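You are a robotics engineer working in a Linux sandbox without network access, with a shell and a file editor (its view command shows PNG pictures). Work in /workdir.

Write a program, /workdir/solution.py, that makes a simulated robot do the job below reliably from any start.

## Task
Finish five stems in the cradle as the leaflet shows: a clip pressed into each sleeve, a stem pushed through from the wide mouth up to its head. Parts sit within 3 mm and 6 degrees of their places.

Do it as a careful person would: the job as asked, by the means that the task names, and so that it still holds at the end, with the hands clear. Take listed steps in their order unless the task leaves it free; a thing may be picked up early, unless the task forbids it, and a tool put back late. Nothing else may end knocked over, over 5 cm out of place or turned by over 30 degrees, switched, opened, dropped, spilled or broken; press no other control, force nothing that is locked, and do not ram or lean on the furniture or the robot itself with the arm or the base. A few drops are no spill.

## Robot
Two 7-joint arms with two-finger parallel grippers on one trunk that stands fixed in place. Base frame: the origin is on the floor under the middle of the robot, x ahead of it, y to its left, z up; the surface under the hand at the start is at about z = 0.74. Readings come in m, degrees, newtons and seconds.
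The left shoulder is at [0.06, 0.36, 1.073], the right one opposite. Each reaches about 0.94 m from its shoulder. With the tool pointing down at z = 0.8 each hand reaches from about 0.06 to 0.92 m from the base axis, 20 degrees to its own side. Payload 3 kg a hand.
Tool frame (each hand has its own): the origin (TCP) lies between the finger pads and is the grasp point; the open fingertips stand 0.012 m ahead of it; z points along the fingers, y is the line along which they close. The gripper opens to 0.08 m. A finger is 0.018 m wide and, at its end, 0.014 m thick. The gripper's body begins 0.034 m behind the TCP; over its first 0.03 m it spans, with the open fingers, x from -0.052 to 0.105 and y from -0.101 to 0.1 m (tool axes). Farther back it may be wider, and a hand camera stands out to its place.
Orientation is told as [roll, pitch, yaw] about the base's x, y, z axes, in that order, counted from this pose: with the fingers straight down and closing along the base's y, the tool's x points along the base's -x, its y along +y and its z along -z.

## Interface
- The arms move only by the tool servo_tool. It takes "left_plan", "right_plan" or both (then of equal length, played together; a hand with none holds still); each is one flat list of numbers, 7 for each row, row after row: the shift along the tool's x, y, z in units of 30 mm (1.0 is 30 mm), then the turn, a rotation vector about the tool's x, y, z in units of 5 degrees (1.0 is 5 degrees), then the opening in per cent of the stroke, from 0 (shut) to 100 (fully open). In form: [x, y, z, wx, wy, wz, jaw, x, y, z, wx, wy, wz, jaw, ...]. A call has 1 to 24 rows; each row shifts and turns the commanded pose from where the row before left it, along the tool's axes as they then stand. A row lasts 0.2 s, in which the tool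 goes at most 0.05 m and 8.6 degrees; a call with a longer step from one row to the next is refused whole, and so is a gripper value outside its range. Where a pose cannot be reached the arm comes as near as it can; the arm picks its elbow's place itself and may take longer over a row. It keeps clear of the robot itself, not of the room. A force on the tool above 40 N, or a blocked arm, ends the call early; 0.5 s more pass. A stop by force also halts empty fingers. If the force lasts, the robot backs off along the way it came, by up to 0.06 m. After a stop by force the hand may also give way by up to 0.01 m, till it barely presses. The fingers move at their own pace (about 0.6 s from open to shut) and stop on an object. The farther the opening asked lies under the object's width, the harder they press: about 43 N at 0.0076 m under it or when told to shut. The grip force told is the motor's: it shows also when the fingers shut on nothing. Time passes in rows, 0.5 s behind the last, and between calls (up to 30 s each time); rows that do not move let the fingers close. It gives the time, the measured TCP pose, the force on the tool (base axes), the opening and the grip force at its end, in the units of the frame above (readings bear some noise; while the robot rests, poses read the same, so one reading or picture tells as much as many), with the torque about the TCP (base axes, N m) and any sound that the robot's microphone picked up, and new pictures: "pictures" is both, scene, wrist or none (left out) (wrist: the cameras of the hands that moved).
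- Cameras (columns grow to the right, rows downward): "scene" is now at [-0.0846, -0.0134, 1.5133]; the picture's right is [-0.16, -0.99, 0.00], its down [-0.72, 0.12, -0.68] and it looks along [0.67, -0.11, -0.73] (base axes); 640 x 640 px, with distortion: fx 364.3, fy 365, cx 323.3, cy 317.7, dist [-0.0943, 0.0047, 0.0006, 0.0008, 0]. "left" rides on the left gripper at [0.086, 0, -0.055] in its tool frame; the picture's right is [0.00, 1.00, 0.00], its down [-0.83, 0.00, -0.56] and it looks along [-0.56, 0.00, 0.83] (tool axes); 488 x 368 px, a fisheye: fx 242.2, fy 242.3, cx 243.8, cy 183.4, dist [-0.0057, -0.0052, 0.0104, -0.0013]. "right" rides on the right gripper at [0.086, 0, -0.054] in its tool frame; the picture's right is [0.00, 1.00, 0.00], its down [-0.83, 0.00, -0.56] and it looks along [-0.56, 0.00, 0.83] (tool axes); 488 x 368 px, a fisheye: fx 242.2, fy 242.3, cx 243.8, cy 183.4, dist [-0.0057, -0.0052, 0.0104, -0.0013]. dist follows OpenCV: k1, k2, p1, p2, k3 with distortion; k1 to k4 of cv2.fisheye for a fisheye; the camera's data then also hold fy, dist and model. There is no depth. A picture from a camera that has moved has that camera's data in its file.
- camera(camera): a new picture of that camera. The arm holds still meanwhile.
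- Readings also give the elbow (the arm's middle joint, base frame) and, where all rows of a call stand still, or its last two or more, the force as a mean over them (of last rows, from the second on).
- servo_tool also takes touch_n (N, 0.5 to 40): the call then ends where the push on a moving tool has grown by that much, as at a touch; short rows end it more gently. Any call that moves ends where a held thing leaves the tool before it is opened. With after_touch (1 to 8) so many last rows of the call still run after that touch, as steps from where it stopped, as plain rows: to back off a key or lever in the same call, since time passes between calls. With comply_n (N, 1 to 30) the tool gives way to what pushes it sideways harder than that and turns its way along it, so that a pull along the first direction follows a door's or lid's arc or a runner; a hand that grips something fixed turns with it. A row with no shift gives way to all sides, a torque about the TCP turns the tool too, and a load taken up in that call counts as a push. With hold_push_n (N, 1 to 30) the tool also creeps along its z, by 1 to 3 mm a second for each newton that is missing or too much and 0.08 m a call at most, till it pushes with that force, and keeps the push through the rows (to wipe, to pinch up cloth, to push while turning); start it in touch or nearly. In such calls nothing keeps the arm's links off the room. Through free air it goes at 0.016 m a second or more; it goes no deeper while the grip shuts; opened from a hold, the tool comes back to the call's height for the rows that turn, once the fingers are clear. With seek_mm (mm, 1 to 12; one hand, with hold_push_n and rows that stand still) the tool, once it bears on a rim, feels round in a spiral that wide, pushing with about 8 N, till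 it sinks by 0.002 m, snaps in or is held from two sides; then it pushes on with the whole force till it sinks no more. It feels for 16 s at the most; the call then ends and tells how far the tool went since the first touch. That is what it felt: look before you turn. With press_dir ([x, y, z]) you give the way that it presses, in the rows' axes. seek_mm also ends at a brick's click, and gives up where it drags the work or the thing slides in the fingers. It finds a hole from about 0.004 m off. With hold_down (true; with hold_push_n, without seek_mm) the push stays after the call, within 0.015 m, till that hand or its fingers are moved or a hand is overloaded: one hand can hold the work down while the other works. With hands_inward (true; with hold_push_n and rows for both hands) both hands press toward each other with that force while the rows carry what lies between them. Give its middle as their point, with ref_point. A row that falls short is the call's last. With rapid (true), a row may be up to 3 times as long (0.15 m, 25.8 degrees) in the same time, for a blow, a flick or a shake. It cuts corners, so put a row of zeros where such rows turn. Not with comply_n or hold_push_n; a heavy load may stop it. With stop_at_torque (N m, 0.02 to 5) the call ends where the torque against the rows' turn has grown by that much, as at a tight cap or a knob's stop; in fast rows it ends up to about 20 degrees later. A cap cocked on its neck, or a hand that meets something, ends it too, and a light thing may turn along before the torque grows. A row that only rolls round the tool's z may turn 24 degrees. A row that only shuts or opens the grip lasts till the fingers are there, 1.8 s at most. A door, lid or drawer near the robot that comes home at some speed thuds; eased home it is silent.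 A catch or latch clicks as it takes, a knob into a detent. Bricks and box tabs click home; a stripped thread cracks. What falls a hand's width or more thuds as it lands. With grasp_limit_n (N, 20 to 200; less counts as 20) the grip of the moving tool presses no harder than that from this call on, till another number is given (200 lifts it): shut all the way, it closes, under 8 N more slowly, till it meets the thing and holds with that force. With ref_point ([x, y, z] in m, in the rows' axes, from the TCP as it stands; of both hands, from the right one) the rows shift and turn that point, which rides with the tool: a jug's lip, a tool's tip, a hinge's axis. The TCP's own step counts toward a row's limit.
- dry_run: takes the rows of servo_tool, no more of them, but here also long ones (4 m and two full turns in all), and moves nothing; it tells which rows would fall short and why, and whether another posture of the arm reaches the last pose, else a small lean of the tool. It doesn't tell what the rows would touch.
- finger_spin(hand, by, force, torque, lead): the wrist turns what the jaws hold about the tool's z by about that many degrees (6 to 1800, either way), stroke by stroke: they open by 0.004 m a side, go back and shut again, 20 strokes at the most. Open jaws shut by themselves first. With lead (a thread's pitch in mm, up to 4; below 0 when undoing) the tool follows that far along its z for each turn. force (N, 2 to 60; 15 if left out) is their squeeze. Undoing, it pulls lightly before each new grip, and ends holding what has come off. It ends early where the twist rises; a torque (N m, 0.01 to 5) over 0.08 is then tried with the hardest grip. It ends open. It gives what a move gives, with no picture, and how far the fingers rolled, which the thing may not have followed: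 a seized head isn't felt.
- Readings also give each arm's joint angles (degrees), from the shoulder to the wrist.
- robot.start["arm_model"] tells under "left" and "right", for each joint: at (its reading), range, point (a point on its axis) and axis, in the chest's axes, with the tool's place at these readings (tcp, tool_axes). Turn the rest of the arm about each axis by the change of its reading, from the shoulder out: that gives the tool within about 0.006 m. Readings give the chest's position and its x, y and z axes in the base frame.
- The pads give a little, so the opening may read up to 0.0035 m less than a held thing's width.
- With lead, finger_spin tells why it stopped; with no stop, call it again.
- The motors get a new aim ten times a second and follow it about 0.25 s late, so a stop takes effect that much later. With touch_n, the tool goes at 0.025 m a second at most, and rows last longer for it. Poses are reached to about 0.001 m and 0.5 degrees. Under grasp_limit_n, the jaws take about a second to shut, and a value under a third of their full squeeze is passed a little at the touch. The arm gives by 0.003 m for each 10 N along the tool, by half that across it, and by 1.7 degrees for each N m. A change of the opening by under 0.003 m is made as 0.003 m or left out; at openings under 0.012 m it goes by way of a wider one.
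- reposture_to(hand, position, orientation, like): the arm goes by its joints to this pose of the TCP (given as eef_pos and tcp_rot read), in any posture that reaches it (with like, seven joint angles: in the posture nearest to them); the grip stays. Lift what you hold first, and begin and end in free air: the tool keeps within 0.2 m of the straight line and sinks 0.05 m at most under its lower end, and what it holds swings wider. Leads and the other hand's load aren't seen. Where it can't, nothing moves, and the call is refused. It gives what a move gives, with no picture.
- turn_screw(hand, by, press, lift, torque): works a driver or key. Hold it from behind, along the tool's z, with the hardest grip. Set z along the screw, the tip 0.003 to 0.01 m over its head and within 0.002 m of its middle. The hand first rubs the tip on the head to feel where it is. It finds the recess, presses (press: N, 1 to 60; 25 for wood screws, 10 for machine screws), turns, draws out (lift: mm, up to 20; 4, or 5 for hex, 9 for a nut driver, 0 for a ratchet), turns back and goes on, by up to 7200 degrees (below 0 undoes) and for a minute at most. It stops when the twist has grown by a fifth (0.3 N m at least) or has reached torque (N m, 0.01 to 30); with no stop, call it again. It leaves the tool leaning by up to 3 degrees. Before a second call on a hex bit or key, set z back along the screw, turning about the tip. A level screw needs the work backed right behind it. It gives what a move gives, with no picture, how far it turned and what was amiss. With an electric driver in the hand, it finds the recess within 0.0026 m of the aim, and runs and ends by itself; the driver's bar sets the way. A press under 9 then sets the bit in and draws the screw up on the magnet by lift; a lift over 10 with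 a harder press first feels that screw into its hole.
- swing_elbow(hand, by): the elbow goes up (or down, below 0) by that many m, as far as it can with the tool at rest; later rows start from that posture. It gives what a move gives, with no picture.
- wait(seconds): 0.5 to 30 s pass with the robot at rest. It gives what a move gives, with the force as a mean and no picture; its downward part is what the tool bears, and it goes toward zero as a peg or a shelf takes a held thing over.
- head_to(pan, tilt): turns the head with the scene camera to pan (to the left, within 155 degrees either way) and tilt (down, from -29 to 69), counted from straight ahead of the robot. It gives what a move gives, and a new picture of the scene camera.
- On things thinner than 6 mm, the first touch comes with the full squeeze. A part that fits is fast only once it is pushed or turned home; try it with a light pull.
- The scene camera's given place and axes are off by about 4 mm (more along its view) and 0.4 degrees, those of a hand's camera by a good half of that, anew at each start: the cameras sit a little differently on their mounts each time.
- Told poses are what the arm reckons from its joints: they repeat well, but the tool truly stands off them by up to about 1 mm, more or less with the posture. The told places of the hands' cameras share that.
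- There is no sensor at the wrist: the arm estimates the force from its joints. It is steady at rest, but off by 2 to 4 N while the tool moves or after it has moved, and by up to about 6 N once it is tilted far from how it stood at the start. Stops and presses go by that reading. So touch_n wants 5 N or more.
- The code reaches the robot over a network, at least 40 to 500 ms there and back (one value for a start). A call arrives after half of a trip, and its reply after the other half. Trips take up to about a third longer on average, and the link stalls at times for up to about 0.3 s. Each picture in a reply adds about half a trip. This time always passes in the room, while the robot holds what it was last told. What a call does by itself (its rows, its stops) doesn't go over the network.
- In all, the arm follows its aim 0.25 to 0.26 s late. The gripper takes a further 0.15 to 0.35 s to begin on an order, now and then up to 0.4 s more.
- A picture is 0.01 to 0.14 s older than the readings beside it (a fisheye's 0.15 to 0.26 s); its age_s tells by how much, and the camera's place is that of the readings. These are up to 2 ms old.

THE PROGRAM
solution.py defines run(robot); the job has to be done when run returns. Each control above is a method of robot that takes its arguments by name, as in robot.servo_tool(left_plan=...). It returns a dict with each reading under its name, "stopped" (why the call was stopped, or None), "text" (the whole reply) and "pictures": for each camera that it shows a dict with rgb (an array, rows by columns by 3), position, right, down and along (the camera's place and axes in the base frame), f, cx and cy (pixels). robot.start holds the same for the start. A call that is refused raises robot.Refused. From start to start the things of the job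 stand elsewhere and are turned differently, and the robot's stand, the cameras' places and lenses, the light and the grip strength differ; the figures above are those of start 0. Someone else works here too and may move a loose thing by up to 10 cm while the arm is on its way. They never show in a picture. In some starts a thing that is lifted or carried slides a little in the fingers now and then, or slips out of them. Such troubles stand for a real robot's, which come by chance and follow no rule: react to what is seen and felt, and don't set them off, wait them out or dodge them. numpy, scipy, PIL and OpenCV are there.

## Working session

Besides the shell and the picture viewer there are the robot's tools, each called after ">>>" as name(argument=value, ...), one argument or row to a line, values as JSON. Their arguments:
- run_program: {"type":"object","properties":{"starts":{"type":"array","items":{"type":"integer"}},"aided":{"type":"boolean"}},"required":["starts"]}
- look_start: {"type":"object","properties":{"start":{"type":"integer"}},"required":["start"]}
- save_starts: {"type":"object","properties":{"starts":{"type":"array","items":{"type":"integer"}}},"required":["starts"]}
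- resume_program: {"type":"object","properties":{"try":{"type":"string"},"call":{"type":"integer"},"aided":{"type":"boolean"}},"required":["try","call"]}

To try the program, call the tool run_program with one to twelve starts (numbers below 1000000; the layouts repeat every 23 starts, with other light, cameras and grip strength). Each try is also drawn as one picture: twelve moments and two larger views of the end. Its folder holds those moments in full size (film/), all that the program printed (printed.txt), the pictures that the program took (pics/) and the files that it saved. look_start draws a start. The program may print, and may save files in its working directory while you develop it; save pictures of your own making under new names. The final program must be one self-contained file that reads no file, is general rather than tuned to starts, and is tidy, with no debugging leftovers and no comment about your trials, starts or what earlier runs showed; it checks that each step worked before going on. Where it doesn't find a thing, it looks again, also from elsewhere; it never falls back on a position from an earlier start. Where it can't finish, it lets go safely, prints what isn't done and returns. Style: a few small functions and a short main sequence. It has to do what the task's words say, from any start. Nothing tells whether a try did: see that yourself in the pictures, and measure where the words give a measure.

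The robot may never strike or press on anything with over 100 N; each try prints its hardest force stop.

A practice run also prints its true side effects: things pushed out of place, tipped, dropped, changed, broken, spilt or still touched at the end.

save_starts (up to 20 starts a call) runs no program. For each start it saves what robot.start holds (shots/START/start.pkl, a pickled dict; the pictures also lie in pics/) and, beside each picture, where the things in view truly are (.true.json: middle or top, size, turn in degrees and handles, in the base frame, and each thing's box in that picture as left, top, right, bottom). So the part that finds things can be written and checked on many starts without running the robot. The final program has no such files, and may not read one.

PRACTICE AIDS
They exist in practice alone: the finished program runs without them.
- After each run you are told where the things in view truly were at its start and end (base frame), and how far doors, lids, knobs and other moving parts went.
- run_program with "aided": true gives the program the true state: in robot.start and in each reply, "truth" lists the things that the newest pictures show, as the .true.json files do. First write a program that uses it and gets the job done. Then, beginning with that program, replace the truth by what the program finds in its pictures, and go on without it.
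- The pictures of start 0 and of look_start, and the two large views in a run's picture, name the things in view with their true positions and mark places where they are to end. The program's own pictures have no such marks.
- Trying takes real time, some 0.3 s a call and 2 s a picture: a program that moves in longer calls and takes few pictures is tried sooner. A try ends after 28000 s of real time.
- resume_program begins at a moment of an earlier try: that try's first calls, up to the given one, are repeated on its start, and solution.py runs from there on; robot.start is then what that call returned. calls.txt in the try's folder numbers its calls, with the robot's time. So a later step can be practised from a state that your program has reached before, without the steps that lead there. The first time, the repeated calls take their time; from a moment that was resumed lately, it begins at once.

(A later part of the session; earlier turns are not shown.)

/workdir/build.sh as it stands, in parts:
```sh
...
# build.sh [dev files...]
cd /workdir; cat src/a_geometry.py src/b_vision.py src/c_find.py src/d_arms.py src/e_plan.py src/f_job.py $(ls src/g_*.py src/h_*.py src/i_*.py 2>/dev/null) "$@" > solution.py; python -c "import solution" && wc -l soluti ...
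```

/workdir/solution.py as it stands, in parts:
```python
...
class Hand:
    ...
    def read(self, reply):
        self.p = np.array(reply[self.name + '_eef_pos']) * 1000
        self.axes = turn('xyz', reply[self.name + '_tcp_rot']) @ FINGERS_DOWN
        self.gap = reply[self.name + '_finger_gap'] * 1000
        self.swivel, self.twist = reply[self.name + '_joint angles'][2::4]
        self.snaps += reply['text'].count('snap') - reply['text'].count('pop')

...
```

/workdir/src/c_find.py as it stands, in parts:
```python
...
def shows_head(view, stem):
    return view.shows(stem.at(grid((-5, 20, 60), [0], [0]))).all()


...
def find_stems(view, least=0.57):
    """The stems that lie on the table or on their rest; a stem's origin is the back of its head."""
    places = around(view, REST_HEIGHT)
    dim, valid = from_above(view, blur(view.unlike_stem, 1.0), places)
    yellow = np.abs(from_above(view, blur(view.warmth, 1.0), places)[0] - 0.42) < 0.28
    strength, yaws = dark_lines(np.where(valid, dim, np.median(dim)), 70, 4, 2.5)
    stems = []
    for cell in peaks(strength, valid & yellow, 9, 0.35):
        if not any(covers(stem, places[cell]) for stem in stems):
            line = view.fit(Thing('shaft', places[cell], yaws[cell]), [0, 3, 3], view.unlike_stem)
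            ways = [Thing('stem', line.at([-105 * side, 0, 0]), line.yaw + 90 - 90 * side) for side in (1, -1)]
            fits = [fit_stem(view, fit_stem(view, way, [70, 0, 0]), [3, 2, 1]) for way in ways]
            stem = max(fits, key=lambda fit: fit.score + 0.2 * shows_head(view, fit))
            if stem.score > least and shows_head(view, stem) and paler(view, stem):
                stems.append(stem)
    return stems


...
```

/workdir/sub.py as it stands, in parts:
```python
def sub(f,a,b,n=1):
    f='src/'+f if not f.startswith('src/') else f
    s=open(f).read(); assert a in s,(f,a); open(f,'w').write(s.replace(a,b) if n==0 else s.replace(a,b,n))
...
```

```bash
cd /workdir && cat src/h_stems.py
```

```text
# ---------------------------------------------------------------- stems

MOUTH, ALONG = np.array([-34.0, 0, 0]), np.array([1.0, 0, 0])
HEAD, NECK, HINGE, READY = np.zeros(3), 45 * ALONG, 203 * ALONG, 228
STEM_LEVELS = (REST_HEIGHT, TABLE + 4)
DODGES = [(3, -2), (3, 1), (0, -2.5), (0, 1.5), (-1.5, -0.5), (4.5, -1), (1.5, -4), (1.5, 3), (-3, -2.5), (-3, 1.5), (1, -1)]


def look_at_stem(rig, hand, stem, along, sides):
    """A picture of a place on a stem, with the camera so far to one of its sides."""
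    view = rig.look_at(stem.at([along, 0, 0]), grid((0, 45, 90), sides, (135, 160)) @ turn('z', stem.yaw).T, [hand])
    if not view:
        raise Mishap
    return view


def triangulate(above, side, shaft, point):
    """Where a point of a stem is that one view shows: the other view's line of the shaft tells its height."""
    line = side.fit(shaft, [0, 15, 7], side.unlike_stem)
    if line.score < 0.3:
        raise Mishap
    return above.meet(point, side.place, np.cross(line.p - side.place, heading(line.yaw)))


def plan_stem(rig, stem, sleeve, doubt):
    """The best grasp. Its goal is home, unless the hand would have to roll to reach that: then it lets go short."""
    room, moves = Room(rig.bench.heights(stem), doubt), []
    stages = [(STEM_GRASPS, stem)] + [(STEM_HOLDS, stem_in(sleeve, short, -3)) for short in range(235, 110, -15)]
    for short in (30, 45, 60, 75, 90, 105):
        move = room.cheapest([rig.right], stem, *stages, (STEM_HOLDS, stem_in(sleeve, short, -1.5)))
        moves.append(replace(move, cost=move.cost + 2 + (short / 70) ** 4))
    home = room.cheapest([rig.right], stem, *stages, (STEM_HOLDS, stem_in(sleeve, 12)), (STEM_HOLDS, stem_in(sleeve, 0, 14)))
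    if home.end[1][2] > -7:
        moves.append(replace(home, goal=stem_in(sleeve, 0, -0.5), end=(home.end[0] - 14.5 * UP, home.end[1])))
    return min(moves, key=cost_of)


def in_lane(bench):
    """The loose stems that the cord of another would be dragged over on its way into the cradle."""
    return [stem for stem in bench.loose('stem') if bench.cradle.local(stem.at([HEAD, HINGE]))[:, 1].max() > -415]


def next_stem(bench, stems, doubt):
    """While the lane has to be cleared, the outermost stem in it; else the innermost of all."""
    lane = [stem for stem in in_lane(bench) if stem in stems] * (len(in_lane(bench)) > 1)
    return max(lane or stems, key=lambda stem: stem.at(HINGE / 2)[1] * (-1 if lane else 1) + 60 * doubt * np.random.random())


def choose_stem(rig, doubt):
    """Looks afresh at the stem that is next, from above and from a side; gives it, and whether it lies level."""
    bench = rig.bench
    middle = next_stem(bench, bench.loose('stem'), doubt).at(NECK)
    above = rig.look_down(middle + np.random.uniform(-15, 15, 3) * doubt, [200, 230, 260], [rig.right])
    seen = bench.stems(above, 0.55 - 0.05 * doubt) if above else []
    bench.things = [thing for thing in bench.things if thing.kind != 'stem' or apart(thing.at(NECK), middle) > 20]
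    bench.note(seen)
    seen = [stem for stem in seen if stem in bench.things and apart(stem.at(NECK), middle) < 125]
    if not seen:
        return None, False
    stem = next_stem(bench, seen, doubt)
    side = look_at_stem(rig, rig.right, stem, 30, (-115, 115))
    stem.p = triangulate(above, side, Thing('shaft', stem.at([88, 0, 0]), stem.yaw), stem.p)
    seen = fit_stem(side, fit_stem(side, stem, [14, 0, 0]), [2, 2, 1])
    height = min(STEM_LEVELS, key=lambda height: abs(height - stem.p[2]))
    if seen.score < 0.35 or abs(height - stem.p[2]) > 2.8:
        stem.p[2] = max(stem.p[2] - 3 * doubt * np.random.random(), TABLE + 4)
        return stem, False
    stem.p = np.r_[stem.at([stem.local(seen.p)[0], 0, 0])[:2], height]
    return stem, True


def set_aside(rig, stem, doubt):
    """Lays a stem on the table beyond the lane, its cord trailed out behind it; True if that was done."""
    hand, heights = rig.right, rig.bench.heights(stem)
    places = [Thing('stem', rig.bench.cradle.at([-110, y, 4.8]), rig.bench.cradle.yaw) for y in range(-540, -399, 35)]
    room, ground = Room(heights, doubt), level(np.arange(-15, 230, 3), np.arange(-21, 22, 3), 0)
    moves = [room.cheapest([hand], stem, (STEM_CARRIES, stem), (STEM_CARRIES, place)) for place in places]
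    move = min(moves, key=lambda move: (move.cost == np.inf, (heights[cell_of(move.goal.at(ground))] > TABLE).sum()))
    if move.cost == np.inf or not take(rig, move):
        return False
    place = move.goal
    p, angles = pose_on(place, move.grasp)
    angles[0] = hand.reach(p, angles)[1]
    way = [(np.r_[p[:2], hand.aim[2]] - behind * heading(place.yaw), angles) for behind in (120, 0)]
    done = hand.follow(way, step=20, swing=4, rest=1) and hand.holds()
    if done:
        hand.lower(p)
        hand.grip(move.grasp.opening)
    hand.rise(25, step=10)
    rig.bench.note([place if done else replace(stem, p=stem.p + (hand.p - move.start[0]) * [1, 1, 0])])
    return done


def roll_stem(rig, stem, eighths):
    """Rolls a stem by eighths of a turn towards its freer side, under the shut fingers' tip."""
    level_tip = PRESSES[PRESSES.cost == 0]
    others = [stem.local(other.p)[1] for other in rig.bench.loose('stem') if other is not stem]
    travel = eighths * (5.5 if min(others, key=abs, default=1) < 0 else -5.5)
    stages = [(level_tip, replace(stem, p=stem.at([85, aside, 2.5]))) for aside in (-travel / 4, travel * 3 / 4)]
    move = Room(rig.bench.heights(stem)).cheapest([rig.right], stem, *stages)
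    if move.cost < np.inf:
        drag(rig, replace(move, goal=stem))


def take_flat(rig, move):
    """Takes a stem by its head. One that the jaws feel to stand on an edge or a corner is put down again and rolled over."""
    if not take(rig, move):
        return False
    width = move.hand.gap
    if 9 < width < 11.6:
        return True
    move.hand.lower(move.start[0])
    move.hand.let_go()
    rig.bench.note([move.part])
    roll_stem(rig, move.part, 2 if width < 10 else 1)
    return False


def fetch_stem(rig, sleeve):
    """Clears the lane of all other stems, and gets one into the right hand with its head flat between the jaws."""
    bench, doubt = rig.bench, 0
    for _ in range(30):
        if not bench.loose('stem'):
            spots = bench.cradle.at(grid((-110, 40), (-470, -270, -70), [0])) + np.random.uniform(-30, 30, 3)
            rig.note_all([rig.look_down(spot, [220, 260]) for spot in spots])
            continue
        stem, lies_level = choose_stem(rig, doubt)
        if stem:
            move, crowded = plan_stem(rig, stem, sleeve, doubt), set(in_lane(bench)) - {stem}
            if crowded or move.cost == np.inf or not lies_level:
                doubt *= not set_aside(rig, stem, doubt)
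            elif take_flat(rig, move):
                return move
        doubt = min(doubt + 0.25, 2)
    raise Unfinished('no stem could be taken')


def swing_stem(hand, p, angles):
    """Swings the held stem round just above the table, its tip on a straight way, and trails its cord out on the way to p."""
    turned, height = np.r_[hand.reach(p, angles)[1], angles[1:]], max(p[2], hand.aim[2]) + 18
    ends = [q + HINGE[0] * heading(a[0]) for q, a in ((hand.aim, hand.angles), (p - 60 * heading(angles[0]), turned))]
    way = [(np.r_[hinge[:2], height] - HINGE[0] * heading(between[0]), between)
           for hinge, between in zip(np.linspace(*ends, 8), np.linspace(hand.angles, turned, 8))]
    return hand.follow(way + [(np.r_[p[:2], height], turned)], step=22, swing=4.5, rest=1) and hand.holds() and hand.lower(p)


def sight_tip(rig, move, sleeve):
    """Looks at the stem that is held ready with the other hand's camera: its tip's hinge and end, as they stand to the sleeve."""
    ready = stem_in(sleeve, READY)
    above, side = [look_at_stem(rig, rig.left, ready, 200, sides) for sides in ((0, -20, 20), (-115, 115))]
    line = above.fit(Thing('shaft', ready.at([140, 0, 0]), ready.yaw), [0, 15, 5], above.unlike_stem)
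    tip, landmark = fit_tip(above, line), above.fit(sleeve, [3, 3, 0])
    hinge, felt = triangulate(above, side, line, tip.p), move.carried(HINGE)
    if min(line.score, tip.score, landmark.score) < 0.3 or np.linalg.norm(hinge - ready.at(HINGE)) > 28:
        raise Mishap
    if abs(hinge[2] - felt[2]) < 3.5:
        hinge = above.meet(tip.p, (hinge + 2 * felt) / 3)
    end = above.meet(tip.at([22, 0, 0]), hinge, turn('ZX', [ready.yaw, move.end[1][2]])[:, 2])
    return hinge + sleeve.p - landmark.p, end + sleeve.p - landmark.p


def comb_tip(rig, move, sleeve, hinge):
    """Straightens the held stem's folded tip: in the nearest lane, it is drawn back between the other hand's pads."""
    hand, start, forward = move.hand, move.hand.aim, heading(sleeve.yaw)
    shift = rig.bench.stations[-1].seat.p - sleeve.p
    stem = Thing('stem', hinge + shift - HINGE[0] * forward, sleeve.yaw)
    p, angles = Room(rig.bench.heights()).cheapest([rig.left], stem, (COMBS, stem)).start
    rig.left.rise(25)
    hand.go(start + shift - 50 * forward, step=15)
    if rig.travel(rig.left, p, angles, jaw=26) and hand.go(start + shift, step=15, rest=1) and rig.left.lower(p):
        rig.left.grip(9)
        hand.go(hand.aim - 50 * forward, step=4, touch_n=7)
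    rig.left.grip(26)
    rig.left.rise(30, step=10)
    hand.follow([(start - 50 * forward, hand.angles), (start, hand.angles)], step=15, rest=1)


def feed(hand, sleeve, to_hand, side):
    """Feeds the shaft's blunt end through the bore; where it catches, it is drawn back and tried a little to each side."""
    for aside, higher in DODGES:
        hinge = sleeve.local(hand.p - to_hand)
        if hand.go(hand.aim + (40 - hinge[0]) * heading(sleeve.yaw), step=2.2, touch_n=7):
            return True
        depth = sleeve.local(hand.p - to_hand)[0]
        if depth < MOUTH[0] - 4:
            break
        back = [hand.aim - 4 * heading(sleeve.yaw), sleeve.at([depth - 4, side * aside, higher]) + to_hand]
        hand.follow([(p, hand.angles) for p in back], rest=1)
    return False


def enter(move, sleeve, hinge, end):
    """Lines the held stem up with the sleeve, leads its hinged tip into the mouth and on through the bore; False if it misses."""
    hand, in_tool = move.hand, (hinge - move.hand.p) @ move.hand.axes
    straighten = Rotation.align_vectors([heading(sleeve.yaw)], [hinge - move.carried(HEAD)])[0].as_matrix()
    angles, bent = angles_of(straighten @ attitude(hand.angles), hand.angles[0]), unit(straighten @ (end - hinge)) @ turn('z', sleeve.yaw)
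    side = np.sign(bent[1])
    way = sleeve.at(MOUTH - [30 * bent, 18 * bent, 16 * unit(bent + ALONG), (11, -2.5 * side, 0.5), (6, -1.5 * side, 0.7)])
    hand.go(way[0] - straighten @ hand.axes @ in_tool, angles, step=5)
    to_hand = -hand.axes @ in_tool
    hand.settle(way[0] + to_hand, 0.7)
    if not hand.follow([(p + to_hand + hand.aim - hand.p, angles) for p in way[1:]], step=2.5, rest=1, touch_n=7):
        return False
    hand.settle(way[-1] + to_hand, 0.7)
    return feed(hand, sleeve, to_hand, side)


def level_out(move, sleeve):
    """Brings a threaded stem's head onto the sleeve's axis, from above, so that the stem bears down on the sleeve."""
    hand = move.hand
    on_axis = hand.aim + sleeve.at(sleeve.local(move.carried(HEAD)) * ALONG) - move.carried(HEAD)
    hand.follow([(on_axis + higher * UP, hand.angles) for higher in (1.5, -0.5)], step=2, rest=1)


def thread(rig, move, sleeve, start):
    """Gets the held stem's tip through the sleeve, which the other hand holds meanwhile."""
    for attempt in range(4):
        hinge, end = sight_tip(rig, move, sleeve)
        if attempt < 3 and unit(end - hinge) @ heading(sleeve.yaw) < 0.78:
            comb_tip(rig, move, sleeve, hinge)
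            continue
        steady(rig, sleeve)
        if enter(move, sleeve, hinge, end):
            level_out(move, sleeve)
            rig.left.rise(20, step=10)
            return rig.park(rig.left)
        drawn_back = move.hand.go(start, step=8, rest=1) and move.hand.holds()
        rig.left.rise(20, step=10)
        if not drawn_back:
            break
    raise Mishap


def push_on(move, sleeve):
    """Pushes a threaded stem to its goal and lets go; gives how short it is. It rides a little low, lest it lift the sleeve."""
    hand, forward = move.hand, heading(sleeve.yaw)
    near = move.goal.p - 14 * forward + hand.p - move.carried(HEAD)
    aim = near + hand.aim - hand.p - 0.5 * UP
    if any(hand.holds() and hand.go(aim, touch_n=7) for _ in range(2)):
        hand.settle(near, 0.6)
        hand.go(hand.aim + 17 * forward, step=2, touch_n=7)
    short = -stem_in(sleeve).local(move.carried(HEAD))[0]
    hand.grip(17)
    hand.go(hand.aim - 25 * hand.axes[:, 2], step=8)
    return short


def push_home(rig, sleeve, stem):
    """Pushes the stem on with a fingertip, till its head is felt to meet something; gives how short it is then."""
    behind, home, forward = replace(stem, p=stem.at([-6, 0, 0])), stem_in(sleeve), heading(sleeve.yaw)
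    move = Room(rig.bench.heights()).cheapest([rig.right, rig.left], stem, (PUSHES, behind), (PUSHES, stem_in(sleeve, 3)))
    hand, (p, angles), short = move.hand, move.start, -home.local(stem.p)[0]
    if move.cost < np.inf and rig.travel(hand, p, angles, jaw=0) and hand.lower(p):
        hand.go(hand.aim + move.end[0] - p + 7 * forward, touch_n=6)
        short = np.clip((move.end[0] - hand.p) @ forward + 3, 0, short)
        hand.go(hand.p - 3 * forward)
    hand.rise(25, step=10)
    return short


def lay_flat(rig, stem, side, deeper):
    """Wipes a fingertip across a threaded stem's head, from the side to which it has rolled down onto its raised corner."""
    stroke = stem.at([(0, 8 * side, 8.3 - deeper), (0, -5 * side, 1.8 - deeper)])
    brush(rig, Room(rig.bench.heights()).cheapest(rig.hands, stem, *[(WIPES, replace(stem, p=p)) for p in stroke]))


def bring_home(rig, station, short):
    """Looks at a threaded stem and puts right what is amiss, till it is seen to be home; True if it was so at once."""
    station.stem = False
    for attempt in range(12):
        view = rig.look_down(stem_in(station.sleeve, short).at([15, 0, 0]), np.array([120, 150, 190]) + 20 * (attempt % 3))
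        if not view:
            continue
        sleeve, stem = view.fit(station.sleeve, [8, 3, 2]), stem_in(station.sleeve, short)
        for reach in ([20 + 5 * attempt, 2, 0], [2, 2, 1]):
            stem = fit_stem(view, stem, reach, sleeve)
        if sleeve.score < 0.4 or apart(sleeve.p, station.sleeve.p) > 3.5 or rolled_over(view, sleeve):
            check_sleeve(rig, station)
            if not station.sleeve:
                raise Unfinished('a sleeve has left its seat with a stem in it')
        elif stem.score > 0.4:
            short, roll = -stem_in(sleeve).local(stem.p)[0], roll_of(view, stem)
            if roll and short > 2.5 and (short < 20 or attempt % 3 == 2):
                lay_flat(rig, stem, -1 if roll == 3 else 1, 0.12 * attempt)
            elif short > min(1.8 + 0.2 * attempt, 2.5):
                short = push_home(rig, sleeve, stem)
            else:
                station.stem = True
                return attempt == 0
    raise Unfinished('a stem does not go home')


def check_stems(rig):
    """Goes over all stems till none needs putting right, since a cord that is brushed can draw its stem back."""
    for _ in range(3):
        if all([bring_home(rig, station, 0) for station in rig.bench.stations]):
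            return


def put_back(rig, move, start):
    """Draws a held stem out of the sleeve, and lays it where it was taken."""
    hand = move.hand
    rig.park(rig.left)
    if hand.holds():
        hand.go(np.r_[start[:2], hand.aim[2]], step=8)
        swing_stem(hand, *move.start)
    hand.let_go()
    rig.bench.note([move.part])


def insert_stem(rig, stations):
    """Pushes a stem through the sleeve of the first of these stations, till its head is seen to be home."""
    station, sleeve = stations[0], stations[0].sleeve
    move = fetch_stem(rig, sleeve)
    start = move.end[0] + stem_in(sleeve, READY).p - move.goal.p
    try:
        if not swing_stem(move.hand, start, move.end[1]):
            raise Mishap
        thread(rig, move, sleeve, start)
    except Mishap:
        put_back(rig, move, start)
        raise
    bring_home(rig, station, push_on(move, sleeve))
```

```bash
cd /workdir && cat > tmp/e1.py <<'EOF'
from sub import *
sub('src/c_find.py', "fit.score + 0.2 * shows_head(view, fit)", "fit.score + 0.35 * shows_head(view, fit)")
s = open('src/a_geometry.py').read()
doc = '''"""Finishes five stems in the cradle: sleeves into the seats, a clip into each sleeve, then a stem through each.

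Everything is found in the pictures of the hand cameras. Lengths are in mm and angles in degrees,
in the base frame unless a thing's own frame is named.
"""
'''
if not s.startswith('"""'):
    open('src/a_geometry.py', 'w').write(doc + s)
EOF
PYTHONPATH=. python tmp/e1.py && ./build.sh && rm -rf tmp/src_063 && cp -r src tmp/src_063 && cp solution.py tmp/solution_063.py && grep -n "truth\|print(\|open(" solution.py; python -m pyflakes solution.py 2>/dev/null | head
```

```text
1809 solution.py
1805:        print(f'Not finished: {trouble}. Not in place: {undone or "all parts"}.')
```

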